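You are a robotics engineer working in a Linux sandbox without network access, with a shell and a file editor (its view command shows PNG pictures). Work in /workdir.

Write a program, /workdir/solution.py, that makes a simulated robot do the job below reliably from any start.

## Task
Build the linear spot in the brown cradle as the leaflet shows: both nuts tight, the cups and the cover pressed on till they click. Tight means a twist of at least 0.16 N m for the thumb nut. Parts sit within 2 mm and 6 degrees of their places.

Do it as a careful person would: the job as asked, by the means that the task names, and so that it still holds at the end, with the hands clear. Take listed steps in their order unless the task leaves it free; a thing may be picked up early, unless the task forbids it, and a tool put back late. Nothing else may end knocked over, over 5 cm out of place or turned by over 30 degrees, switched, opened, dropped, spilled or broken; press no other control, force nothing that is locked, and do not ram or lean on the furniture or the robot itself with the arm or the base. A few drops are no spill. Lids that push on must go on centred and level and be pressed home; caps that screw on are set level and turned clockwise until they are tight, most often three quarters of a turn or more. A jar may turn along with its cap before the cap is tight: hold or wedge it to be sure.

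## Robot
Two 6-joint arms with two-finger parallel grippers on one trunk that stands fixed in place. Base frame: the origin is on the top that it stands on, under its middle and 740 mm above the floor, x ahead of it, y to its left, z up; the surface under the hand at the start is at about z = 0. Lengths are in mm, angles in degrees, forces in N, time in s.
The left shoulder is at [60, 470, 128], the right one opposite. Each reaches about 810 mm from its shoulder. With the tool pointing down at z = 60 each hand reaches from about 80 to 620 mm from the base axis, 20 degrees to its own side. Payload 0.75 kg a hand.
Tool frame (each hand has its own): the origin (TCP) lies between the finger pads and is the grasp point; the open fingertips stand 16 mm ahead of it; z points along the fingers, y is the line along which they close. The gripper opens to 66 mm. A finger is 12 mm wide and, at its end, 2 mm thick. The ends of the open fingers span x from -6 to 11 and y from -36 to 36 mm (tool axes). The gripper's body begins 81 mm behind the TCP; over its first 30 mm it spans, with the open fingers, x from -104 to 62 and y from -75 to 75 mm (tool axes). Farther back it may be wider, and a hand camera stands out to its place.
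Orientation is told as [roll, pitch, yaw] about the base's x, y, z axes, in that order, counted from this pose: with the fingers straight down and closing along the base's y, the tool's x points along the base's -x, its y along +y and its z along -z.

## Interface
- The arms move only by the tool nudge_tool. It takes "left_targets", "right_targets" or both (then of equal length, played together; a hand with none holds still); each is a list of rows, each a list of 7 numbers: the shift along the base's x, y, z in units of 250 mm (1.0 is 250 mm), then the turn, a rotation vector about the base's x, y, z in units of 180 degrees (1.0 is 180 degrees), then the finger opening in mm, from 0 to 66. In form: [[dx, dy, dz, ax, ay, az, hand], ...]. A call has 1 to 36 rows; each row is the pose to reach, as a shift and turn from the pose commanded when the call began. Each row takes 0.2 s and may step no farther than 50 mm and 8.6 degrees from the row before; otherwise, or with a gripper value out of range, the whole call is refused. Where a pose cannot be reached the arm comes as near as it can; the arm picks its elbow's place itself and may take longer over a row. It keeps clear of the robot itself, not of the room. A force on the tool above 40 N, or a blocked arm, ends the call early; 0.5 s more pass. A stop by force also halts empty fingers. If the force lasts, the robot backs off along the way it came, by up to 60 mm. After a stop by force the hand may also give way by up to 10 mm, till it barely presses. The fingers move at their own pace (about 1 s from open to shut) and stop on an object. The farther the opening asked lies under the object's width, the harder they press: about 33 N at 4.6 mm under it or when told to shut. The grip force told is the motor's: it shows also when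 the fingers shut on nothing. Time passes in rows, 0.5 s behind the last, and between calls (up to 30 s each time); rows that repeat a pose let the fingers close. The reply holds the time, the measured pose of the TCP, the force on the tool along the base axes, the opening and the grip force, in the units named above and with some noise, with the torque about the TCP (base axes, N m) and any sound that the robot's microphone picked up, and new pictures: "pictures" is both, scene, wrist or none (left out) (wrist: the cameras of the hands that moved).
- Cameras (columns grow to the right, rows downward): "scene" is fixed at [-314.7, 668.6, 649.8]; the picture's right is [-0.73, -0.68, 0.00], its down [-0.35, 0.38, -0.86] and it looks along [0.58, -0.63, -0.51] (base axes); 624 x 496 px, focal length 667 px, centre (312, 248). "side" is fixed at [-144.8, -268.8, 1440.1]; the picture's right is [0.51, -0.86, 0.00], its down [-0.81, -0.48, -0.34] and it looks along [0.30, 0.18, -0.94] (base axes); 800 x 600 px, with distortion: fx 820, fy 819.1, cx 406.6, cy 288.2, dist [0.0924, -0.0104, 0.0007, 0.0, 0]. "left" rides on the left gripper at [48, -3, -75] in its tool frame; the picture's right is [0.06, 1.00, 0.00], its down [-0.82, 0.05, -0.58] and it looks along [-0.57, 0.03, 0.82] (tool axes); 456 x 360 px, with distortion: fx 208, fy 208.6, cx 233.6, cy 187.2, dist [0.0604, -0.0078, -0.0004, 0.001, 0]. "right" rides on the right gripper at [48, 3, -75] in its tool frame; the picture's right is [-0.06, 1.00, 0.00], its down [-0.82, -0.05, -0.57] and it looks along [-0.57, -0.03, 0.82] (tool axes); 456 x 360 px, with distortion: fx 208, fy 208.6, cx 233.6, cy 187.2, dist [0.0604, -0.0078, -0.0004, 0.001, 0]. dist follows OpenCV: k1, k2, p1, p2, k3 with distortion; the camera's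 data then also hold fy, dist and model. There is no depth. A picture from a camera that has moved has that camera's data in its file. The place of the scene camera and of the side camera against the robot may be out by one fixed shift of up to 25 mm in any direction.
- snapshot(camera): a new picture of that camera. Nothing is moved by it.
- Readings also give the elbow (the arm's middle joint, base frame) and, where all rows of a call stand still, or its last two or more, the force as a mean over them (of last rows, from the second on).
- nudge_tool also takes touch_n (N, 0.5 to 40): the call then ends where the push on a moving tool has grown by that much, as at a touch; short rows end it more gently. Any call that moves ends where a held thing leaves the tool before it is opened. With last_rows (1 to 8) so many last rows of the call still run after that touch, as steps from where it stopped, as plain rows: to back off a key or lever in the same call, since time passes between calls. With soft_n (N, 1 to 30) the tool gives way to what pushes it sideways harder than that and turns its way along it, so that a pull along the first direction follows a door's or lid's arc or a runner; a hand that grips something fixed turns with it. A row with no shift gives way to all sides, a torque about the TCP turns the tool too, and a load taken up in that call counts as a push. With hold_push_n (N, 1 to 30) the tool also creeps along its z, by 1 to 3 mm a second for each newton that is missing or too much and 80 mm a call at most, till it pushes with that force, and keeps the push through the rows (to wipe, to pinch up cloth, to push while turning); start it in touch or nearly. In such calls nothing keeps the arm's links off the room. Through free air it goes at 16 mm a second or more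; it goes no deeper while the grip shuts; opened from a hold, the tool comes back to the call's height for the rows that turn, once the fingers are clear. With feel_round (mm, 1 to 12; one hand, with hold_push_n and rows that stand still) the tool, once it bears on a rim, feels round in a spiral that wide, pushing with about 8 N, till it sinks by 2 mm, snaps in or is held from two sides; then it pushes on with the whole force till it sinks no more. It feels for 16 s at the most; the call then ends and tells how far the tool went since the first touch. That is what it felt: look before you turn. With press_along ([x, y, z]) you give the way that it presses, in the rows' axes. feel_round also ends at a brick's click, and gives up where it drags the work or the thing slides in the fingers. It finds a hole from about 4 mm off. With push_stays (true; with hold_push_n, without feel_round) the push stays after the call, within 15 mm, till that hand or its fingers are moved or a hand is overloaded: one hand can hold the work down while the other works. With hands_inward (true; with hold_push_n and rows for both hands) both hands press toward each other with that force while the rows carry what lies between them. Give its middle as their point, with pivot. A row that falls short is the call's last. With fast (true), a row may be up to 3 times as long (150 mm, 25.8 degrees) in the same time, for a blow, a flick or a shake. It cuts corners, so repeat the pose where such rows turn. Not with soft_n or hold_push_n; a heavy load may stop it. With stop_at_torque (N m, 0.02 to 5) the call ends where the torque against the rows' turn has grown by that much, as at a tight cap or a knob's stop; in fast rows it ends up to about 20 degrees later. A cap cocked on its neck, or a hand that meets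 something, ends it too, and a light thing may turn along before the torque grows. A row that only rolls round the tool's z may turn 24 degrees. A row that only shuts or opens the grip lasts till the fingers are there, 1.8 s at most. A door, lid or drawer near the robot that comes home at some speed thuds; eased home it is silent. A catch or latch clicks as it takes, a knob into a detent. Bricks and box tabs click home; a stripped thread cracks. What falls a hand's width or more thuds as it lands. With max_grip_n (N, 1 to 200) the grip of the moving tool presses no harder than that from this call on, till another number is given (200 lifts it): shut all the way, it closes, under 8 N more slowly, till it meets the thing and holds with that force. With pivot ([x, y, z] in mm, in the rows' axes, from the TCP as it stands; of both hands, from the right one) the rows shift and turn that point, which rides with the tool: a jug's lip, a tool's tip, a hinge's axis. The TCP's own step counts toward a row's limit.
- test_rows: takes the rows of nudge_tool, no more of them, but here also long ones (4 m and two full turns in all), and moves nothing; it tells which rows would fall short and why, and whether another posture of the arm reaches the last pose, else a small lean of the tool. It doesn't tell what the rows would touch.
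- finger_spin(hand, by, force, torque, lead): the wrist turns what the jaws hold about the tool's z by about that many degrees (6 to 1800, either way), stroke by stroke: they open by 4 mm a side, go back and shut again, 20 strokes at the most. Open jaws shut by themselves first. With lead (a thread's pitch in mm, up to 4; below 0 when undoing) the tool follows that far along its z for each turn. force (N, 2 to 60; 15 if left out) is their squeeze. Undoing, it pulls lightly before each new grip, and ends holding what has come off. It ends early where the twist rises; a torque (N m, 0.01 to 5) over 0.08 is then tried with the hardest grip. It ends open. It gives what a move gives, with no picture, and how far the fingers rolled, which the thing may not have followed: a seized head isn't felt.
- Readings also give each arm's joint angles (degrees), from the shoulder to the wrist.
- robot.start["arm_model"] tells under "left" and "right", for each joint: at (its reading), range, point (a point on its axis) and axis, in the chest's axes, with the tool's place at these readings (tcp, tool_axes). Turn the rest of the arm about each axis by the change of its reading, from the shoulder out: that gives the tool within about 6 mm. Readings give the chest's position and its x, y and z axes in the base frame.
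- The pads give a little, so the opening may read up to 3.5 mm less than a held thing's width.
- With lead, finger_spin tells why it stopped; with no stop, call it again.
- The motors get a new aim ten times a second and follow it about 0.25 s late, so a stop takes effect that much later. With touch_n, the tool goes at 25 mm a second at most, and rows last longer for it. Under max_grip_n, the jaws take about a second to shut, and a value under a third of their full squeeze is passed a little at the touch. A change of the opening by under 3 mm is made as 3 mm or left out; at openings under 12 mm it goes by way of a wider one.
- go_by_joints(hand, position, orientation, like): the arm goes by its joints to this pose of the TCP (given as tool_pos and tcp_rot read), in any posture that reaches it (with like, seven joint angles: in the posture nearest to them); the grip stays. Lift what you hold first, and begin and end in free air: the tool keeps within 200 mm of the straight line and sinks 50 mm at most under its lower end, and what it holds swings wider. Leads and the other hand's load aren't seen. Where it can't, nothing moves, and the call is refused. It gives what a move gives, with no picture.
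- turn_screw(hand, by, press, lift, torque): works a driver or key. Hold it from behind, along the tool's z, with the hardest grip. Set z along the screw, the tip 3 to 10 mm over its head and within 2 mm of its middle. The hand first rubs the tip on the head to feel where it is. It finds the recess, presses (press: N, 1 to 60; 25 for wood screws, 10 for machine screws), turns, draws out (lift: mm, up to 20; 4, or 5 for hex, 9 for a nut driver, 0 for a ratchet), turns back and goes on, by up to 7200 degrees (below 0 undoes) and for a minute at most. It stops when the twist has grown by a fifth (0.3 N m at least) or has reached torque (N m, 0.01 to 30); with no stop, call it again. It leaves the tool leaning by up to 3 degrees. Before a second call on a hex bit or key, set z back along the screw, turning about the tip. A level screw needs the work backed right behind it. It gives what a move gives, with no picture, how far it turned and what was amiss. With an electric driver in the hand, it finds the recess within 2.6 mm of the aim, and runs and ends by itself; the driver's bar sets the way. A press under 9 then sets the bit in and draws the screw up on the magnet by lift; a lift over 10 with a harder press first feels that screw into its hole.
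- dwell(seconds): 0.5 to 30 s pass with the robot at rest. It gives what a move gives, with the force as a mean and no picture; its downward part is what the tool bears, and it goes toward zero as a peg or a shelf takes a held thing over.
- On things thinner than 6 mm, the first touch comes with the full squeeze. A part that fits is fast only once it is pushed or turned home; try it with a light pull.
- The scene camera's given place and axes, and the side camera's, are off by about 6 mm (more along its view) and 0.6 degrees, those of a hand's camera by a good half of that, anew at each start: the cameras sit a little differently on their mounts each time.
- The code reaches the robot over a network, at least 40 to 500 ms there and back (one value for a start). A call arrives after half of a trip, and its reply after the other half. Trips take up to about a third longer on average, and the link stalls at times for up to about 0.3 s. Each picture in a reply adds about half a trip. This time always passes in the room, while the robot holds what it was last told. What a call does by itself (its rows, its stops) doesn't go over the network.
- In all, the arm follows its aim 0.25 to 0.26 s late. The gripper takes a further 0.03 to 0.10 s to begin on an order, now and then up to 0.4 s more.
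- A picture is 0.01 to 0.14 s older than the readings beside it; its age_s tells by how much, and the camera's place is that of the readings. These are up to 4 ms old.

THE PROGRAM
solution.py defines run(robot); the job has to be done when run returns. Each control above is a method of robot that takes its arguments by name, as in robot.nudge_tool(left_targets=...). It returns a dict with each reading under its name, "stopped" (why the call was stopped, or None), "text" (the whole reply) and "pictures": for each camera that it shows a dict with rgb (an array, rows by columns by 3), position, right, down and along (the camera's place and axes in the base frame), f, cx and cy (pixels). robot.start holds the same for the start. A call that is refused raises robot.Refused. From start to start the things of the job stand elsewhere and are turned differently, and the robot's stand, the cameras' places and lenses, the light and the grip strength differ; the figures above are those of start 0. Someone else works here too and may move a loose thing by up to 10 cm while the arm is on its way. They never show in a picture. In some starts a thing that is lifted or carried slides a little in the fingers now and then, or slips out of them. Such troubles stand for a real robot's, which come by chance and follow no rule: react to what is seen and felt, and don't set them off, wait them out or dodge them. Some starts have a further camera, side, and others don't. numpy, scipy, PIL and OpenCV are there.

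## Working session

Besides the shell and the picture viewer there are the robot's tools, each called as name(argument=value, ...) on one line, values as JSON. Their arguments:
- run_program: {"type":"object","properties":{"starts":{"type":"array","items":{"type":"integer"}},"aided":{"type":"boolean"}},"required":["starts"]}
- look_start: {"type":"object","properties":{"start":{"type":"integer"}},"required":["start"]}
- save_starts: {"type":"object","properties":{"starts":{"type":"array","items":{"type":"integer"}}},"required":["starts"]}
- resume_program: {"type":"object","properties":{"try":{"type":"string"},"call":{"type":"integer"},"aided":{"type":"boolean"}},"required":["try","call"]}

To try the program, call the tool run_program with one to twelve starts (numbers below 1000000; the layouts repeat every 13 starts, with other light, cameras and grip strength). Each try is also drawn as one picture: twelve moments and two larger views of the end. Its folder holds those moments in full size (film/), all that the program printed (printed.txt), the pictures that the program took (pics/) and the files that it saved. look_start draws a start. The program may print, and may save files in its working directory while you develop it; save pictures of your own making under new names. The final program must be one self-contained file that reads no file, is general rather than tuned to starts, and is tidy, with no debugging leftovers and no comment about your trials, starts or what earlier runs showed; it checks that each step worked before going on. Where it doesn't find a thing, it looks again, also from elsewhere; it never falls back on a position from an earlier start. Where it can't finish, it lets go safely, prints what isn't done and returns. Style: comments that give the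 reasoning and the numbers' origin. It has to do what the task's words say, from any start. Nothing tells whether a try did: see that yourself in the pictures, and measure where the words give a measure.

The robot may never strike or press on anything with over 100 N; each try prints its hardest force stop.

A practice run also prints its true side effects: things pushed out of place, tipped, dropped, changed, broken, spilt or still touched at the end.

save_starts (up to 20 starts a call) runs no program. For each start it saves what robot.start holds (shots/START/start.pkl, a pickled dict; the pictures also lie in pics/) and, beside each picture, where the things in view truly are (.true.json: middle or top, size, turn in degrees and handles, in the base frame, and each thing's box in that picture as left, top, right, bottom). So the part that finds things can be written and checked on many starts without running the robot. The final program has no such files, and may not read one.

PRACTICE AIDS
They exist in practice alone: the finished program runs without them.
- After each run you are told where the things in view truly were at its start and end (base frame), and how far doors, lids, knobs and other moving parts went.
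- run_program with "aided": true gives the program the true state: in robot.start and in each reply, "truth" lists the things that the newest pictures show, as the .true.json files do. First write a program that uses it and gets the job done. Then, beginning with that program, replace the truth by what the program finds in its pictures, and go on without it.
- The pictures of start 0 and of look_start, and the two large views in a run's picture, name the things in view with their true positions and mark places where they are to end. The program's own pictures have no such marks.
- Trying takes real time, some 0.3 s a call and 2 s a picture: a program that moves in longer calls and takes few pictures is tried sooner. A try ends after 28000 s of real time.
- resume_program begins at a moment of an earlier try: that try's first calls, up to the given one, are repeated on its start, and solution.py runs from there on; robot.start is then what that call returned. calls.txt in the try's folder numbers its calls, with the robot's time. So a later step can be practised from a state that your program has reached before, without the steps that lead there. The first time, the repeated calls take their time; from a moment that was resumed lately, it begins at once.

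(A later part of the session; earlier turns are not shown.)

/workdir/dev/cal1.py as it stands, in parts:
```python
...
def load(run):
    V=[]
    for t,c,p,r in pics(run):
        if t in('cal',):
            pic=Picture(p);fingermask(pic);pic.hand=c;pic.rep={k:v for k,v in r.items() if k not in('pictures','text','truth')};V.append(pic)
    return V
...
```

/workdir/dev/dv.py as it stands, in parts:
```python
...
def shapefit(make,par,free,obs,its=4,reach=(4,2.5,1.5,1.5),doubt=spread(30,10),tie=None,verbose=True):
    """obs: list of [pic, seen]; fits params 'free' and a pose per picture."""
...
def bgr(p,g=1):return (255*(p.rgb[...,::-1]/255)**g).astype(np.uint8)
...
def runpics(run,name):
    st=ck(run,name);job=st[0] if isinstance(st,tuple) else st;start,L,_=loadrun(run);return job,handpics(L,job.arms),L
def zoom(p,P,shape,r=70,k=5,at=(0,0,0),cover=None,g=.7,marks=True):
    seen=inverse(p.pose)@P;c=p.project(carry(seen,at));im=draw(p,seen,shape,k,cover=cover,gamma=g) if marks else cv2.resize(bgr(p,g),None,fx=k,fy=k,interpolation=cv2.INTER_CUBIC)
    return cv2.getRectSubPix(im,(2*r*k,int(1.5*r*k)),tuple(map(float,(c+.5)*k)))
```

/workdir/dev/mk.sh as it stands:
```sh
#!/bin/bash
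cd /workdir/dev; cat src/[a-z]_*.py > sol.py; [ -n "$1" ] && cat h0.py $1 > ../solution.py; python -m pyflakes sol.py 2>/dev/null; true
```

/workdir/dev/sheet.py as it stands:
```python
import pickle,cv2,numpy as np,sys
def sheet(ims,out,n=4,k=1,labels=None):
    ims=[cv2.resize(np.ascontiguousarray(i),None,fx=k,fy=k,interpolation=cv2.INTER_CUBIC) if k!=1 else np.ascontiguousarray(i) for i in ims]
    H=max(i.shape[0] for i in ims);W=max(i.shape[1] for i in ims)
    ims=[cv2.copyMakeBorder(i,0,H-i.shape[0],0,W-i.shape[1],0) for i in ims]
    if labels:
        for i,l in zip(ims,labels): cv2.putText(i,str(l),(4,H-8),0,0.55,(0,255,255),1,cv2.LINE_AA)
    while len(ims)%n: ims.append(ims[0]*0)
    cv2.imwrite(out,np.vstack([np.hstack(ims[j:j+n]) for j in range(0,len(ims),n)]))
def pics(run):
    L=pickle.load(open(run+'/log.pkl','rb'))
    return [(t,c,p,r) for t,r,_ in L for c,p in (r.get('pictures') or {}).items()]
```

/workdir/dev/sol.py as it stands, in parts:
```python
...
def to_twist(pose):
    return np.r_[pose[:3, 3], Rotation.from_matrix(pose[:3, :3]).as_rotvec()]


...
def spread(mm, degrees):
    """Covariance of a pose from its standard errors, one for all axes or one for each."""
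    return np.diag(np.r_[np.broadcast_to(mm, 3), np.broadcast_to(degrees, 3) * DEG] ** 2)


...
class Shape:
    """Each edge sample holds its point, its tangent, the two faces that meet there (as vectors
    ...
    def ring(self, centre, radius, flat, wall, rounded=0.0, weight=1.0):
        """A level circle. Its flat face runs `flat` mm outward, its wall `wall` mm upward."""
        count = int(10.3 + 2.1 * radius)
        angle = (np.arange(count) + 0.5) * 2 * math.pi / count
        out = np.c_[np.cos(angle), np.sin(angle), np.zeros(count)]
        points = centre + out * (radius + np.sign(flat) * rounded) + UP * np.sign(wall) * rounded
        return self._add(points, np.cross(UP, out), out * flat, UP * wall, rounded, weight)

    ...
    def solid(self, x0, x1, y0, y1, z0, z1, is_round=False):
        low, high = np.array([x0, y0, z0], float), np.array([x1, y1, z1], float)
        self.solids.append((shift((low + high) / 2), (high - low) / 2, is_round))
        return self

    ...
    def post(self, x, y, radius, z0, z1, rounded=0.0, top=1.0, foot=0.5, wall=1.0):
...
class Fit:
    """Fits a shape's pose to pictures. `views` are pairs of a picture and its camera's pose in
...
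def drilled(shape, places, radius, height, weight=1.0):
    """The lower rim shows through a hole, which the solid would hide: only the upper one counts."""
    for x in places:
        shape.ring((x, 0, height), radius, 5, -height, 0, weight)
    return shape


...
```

View /workdir/dev/v/a.png

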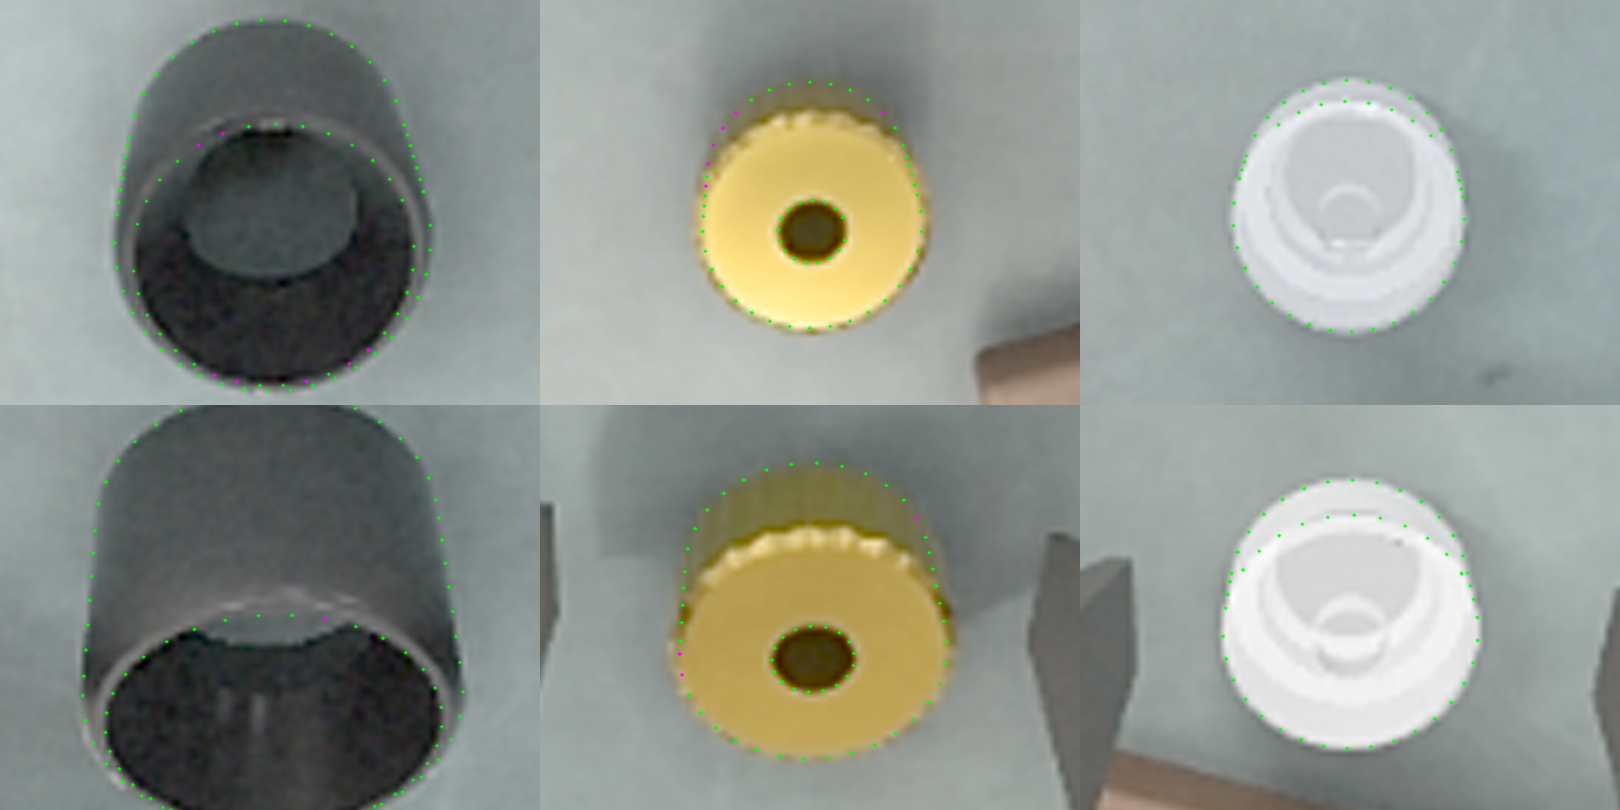

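```bash
cd /workdir/dev; cat > t7.py <<'E'
from dv import *
obs=pickle.load(open('round.pkl','rb'))
def nut(R,h,z0,rt,ri):
    return drilled(Shape().post(0,0,R,z0,h,top=0).ring((0,0,h),rt,-7,-2),[0],ri,h)
def cup(R,h,rt,ri,rf):
    s=Shape().ring((0,0,h),R,-1.8,-20,rt).ring((0,0,0),R,-3.5,20,rf,0.5)
    s.ring((0,0,h),ri,1.8,-20,0,0.3)
    s.walls.append((0,0,rf,h-rt,R,1.0))
    return s.solid(-R+rt,R-rt,-R+rt,R-rt,rf,h-rt,True)
def cup2(R,h,rt,ri):
    return Shape().post(0,0,R,0,h-rt,top=0).ring((0,0,h),R,-1.8,-20,rt).ring((0,0,h),ri,1.8,-20,0,0.5)
ims=[]
for k,mk,par,free in (('cup',cup2,dict(R=13.8,h=20.4,rt=2.3,ri=12.07),['R','h','rt','ri']),('nut',nut,dict(R=11.2,h=14,z0=2.5,rt=10.5,ri=3.2),['R','z0','rt','ri'])):
    for it in range(2):
        for o in obs[k]:
            o[1]=Fit([(o[0],np.eye(4))],mk(**par),o[1],spread((2,2,.05),.05)).pose
        par=shapefit(mk,par,free,obs[k])
    S=mk(**par);print([float(round(Fit([(o[0],np.eye(4))],S,o[1],o[2]).score,2)) for o in obs[k]])
    print(np.array([to_twist(o[0].pose@Fit([(o[0],np.eye(4))],S,o[1],spread(3,2)).pose)[2] for o in obs[k]]))
    for p,seen,d in obs[k][:1]+obs[k][2:3]+obs[k][-1:]:
        ims.append(zoom(p,p.pose@Fit([(p,np.eye(4))],S,seen,d).pose,S,r=45,k=5,at=(0,0,8),g=.5))
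sheet(ims,'v/a.png',3,1)
E
python t7.py
```

```text
rms 0.238 R=13.84(0.03) h=20.42(0.08) rt=2.58(0.10) ri=12.11(0.03)
rms 0.239 R=13.84(0.03) h=20.43(0.08) rt=2.59(0.10) ri=12.11(0.03)
[0.94, 0.98, 0.95, 0.89, 0.97, 0.97, 0.98, 0.96, 0.92, 0.91, 0.97, 0.96, 0.98, 0.99]
[-0.11  0.09 -0.4  -0.23  0.2   0.24  0.01 -0.04 -0.2  -0.4   0.03 -0.08 -0.14 -0.17]
rms 0.200 R=10.90(0.06) z0=2.50(10.00) rt=10.47(0.05) ri=3.25(0.03)
rms 0.211 R=10.79(0.06) z0=2.50(10.00) rt=10.48(0.05) ri=3.25(0.03)
[0.96, 0.91, 0.96, 0.95, 0.95]
[-2.01 -0.24 -0.1   0.76  0.33]
```

View /workdir/dev/v/a.png

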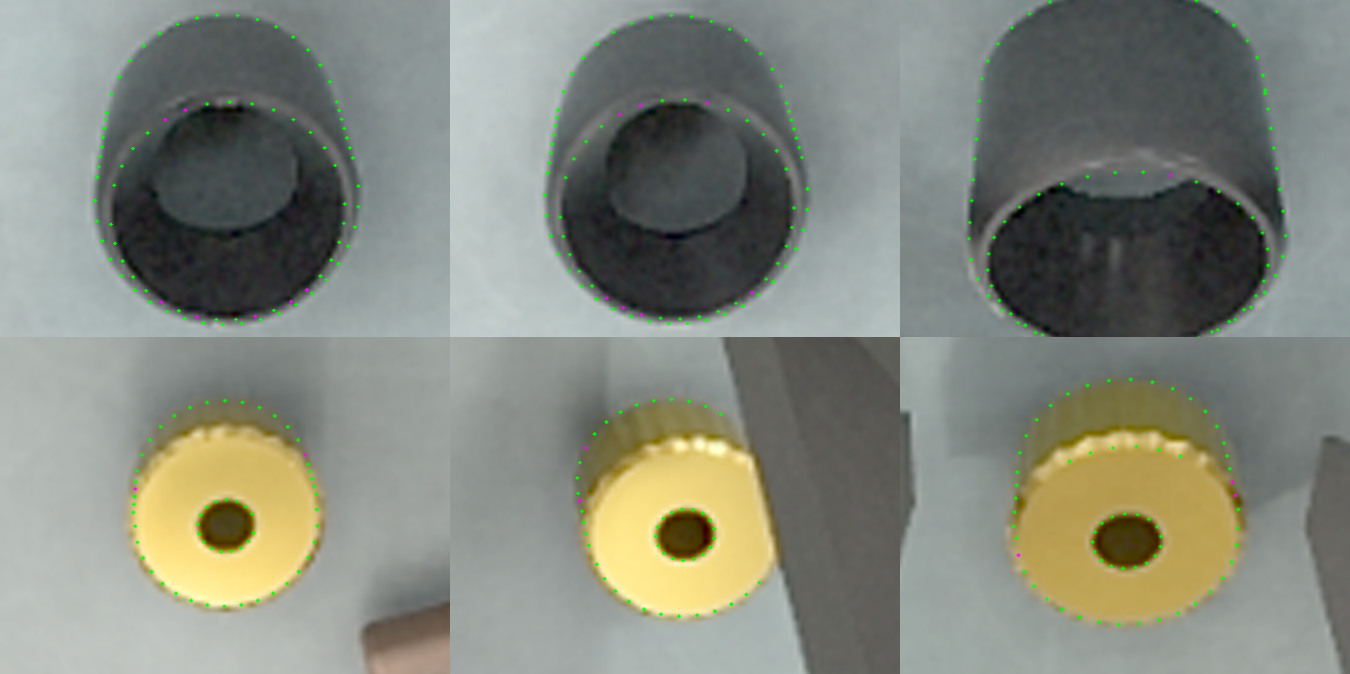

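```bash
cd /workdir/dev; cat > t6.py <<'E'
from dv import *
job,V,L=runpics('036_start0','clip0')
job,V2,L=runpics('038_start0','on')
print([(p.call,p.arm.side) for p in V2])
S=[p for p in V if p.call in (1137,1147)]+[p for p in V2 if p.arm.side=='left'][-5::2]+[p for p in V2 if p.arm.side=='right'][-5:-4]
sheet([bgr(p,1.3) for p in S],'v/a.png',3,1.4,[str(p.call) for p in S])
E
python t6.py
```

```text
[(1163, 'left'), (1164, 'right'), (1165, 'left'), (1166, 'right'), (1173, 'right'), (1175, 'left'), (1176, 'right'), (1177, 'left'), (1178, 'right'), (1187, 'right'), (1189, 'left'), (1190, 'right'), (1192, 'left'), (1193, 'right'), (1198, 'right'), (1199, 'left'), (1204, 'left'), (1205, 'right'), (1208, 'right'), (1218, 'right'), (1224, 'right'), (1228, 'right')]
```

View /workdir/dev/v/a.png

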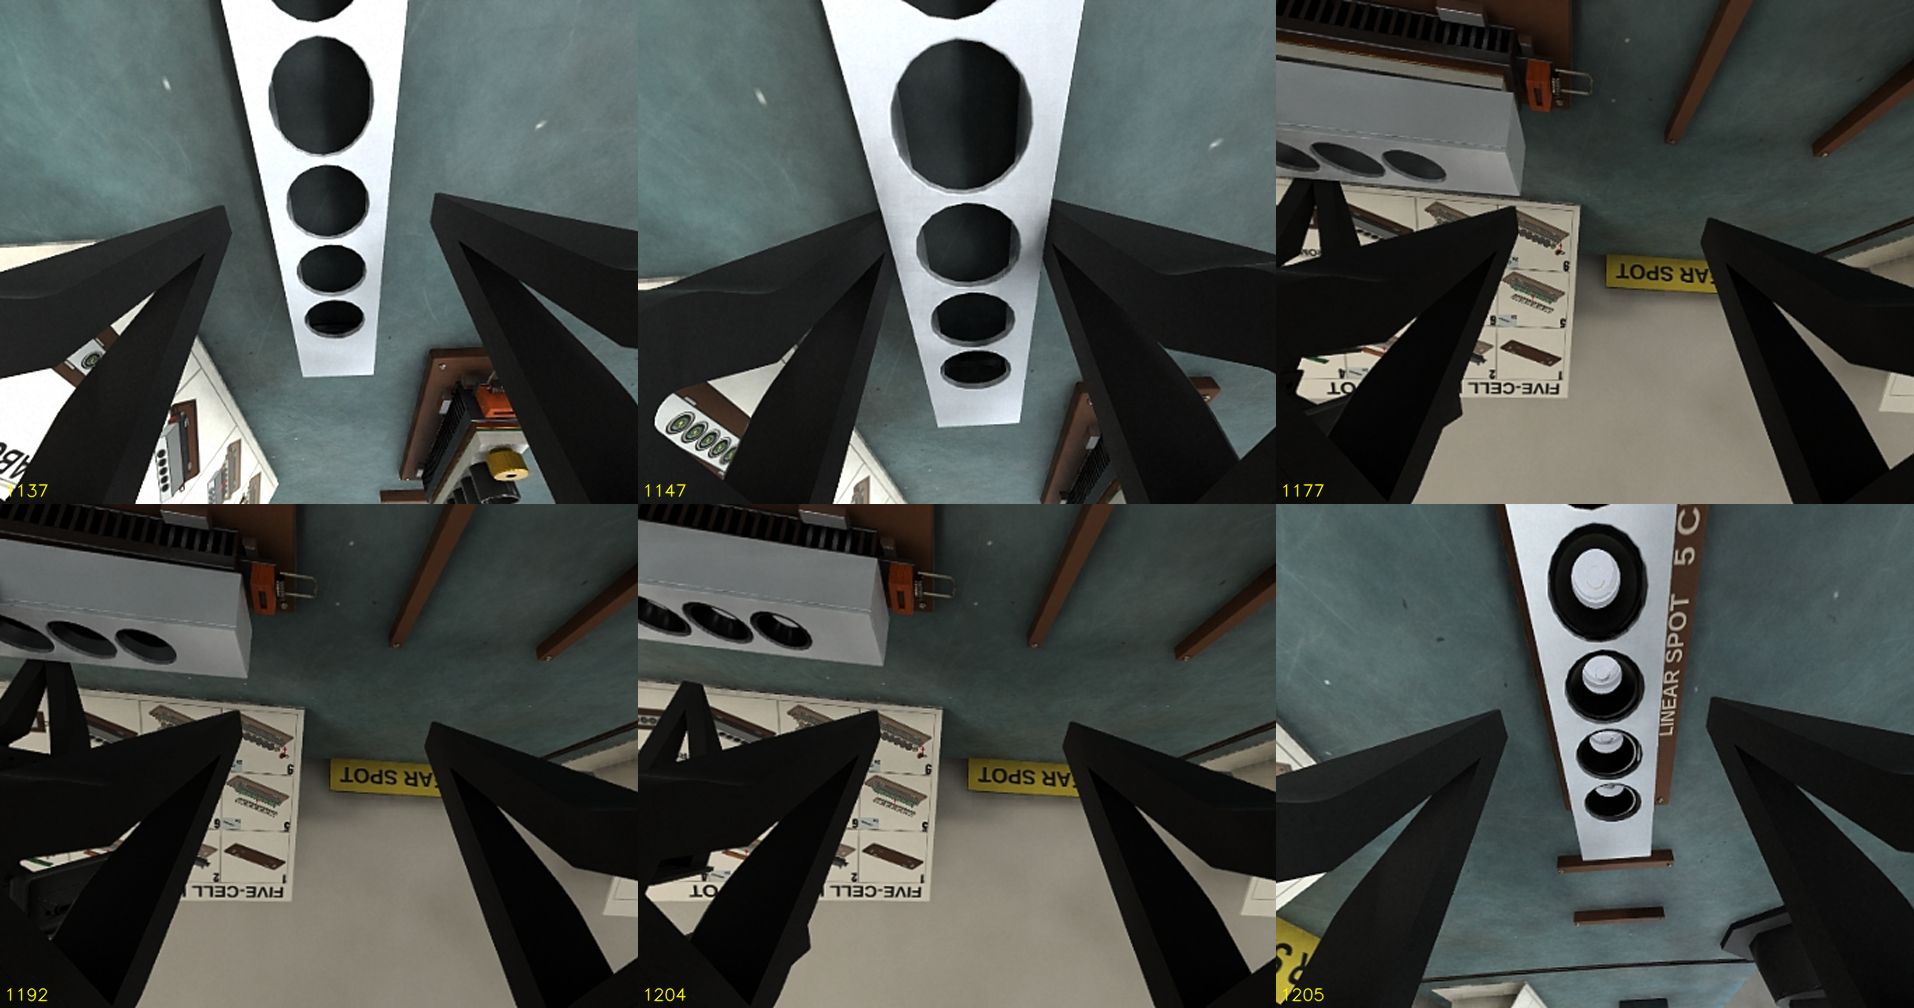

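```bash
cd /workdir/dev; ls src; git -C /workdir status 2>/dev/null | head -3; mkdir -p old && cp -r src old/src_ctx6; grep -n "def cup_shape" -A5 src/d_parts.py
```

```text
a_geom.py
b_vision.py
c_arm.py
d_parts.py
e_calib.py
f_motion.py
g_find.py
h_plan.py
i_job.py
69:def cup_shape():
70-    shape = Shape().ring((0, 0, 20), 13.8, -1.8, -20).ring((0, 0, 0), 13.8, -3.5, 20, 0, 0.5)
71-    shape.ring((0, 0, 20), 12.0, 1.8, -20, 0, 0.3)
72-    return shape.post(0, 0, 13.8, 0, 20, top=0, foot=0)
73-
74-
```

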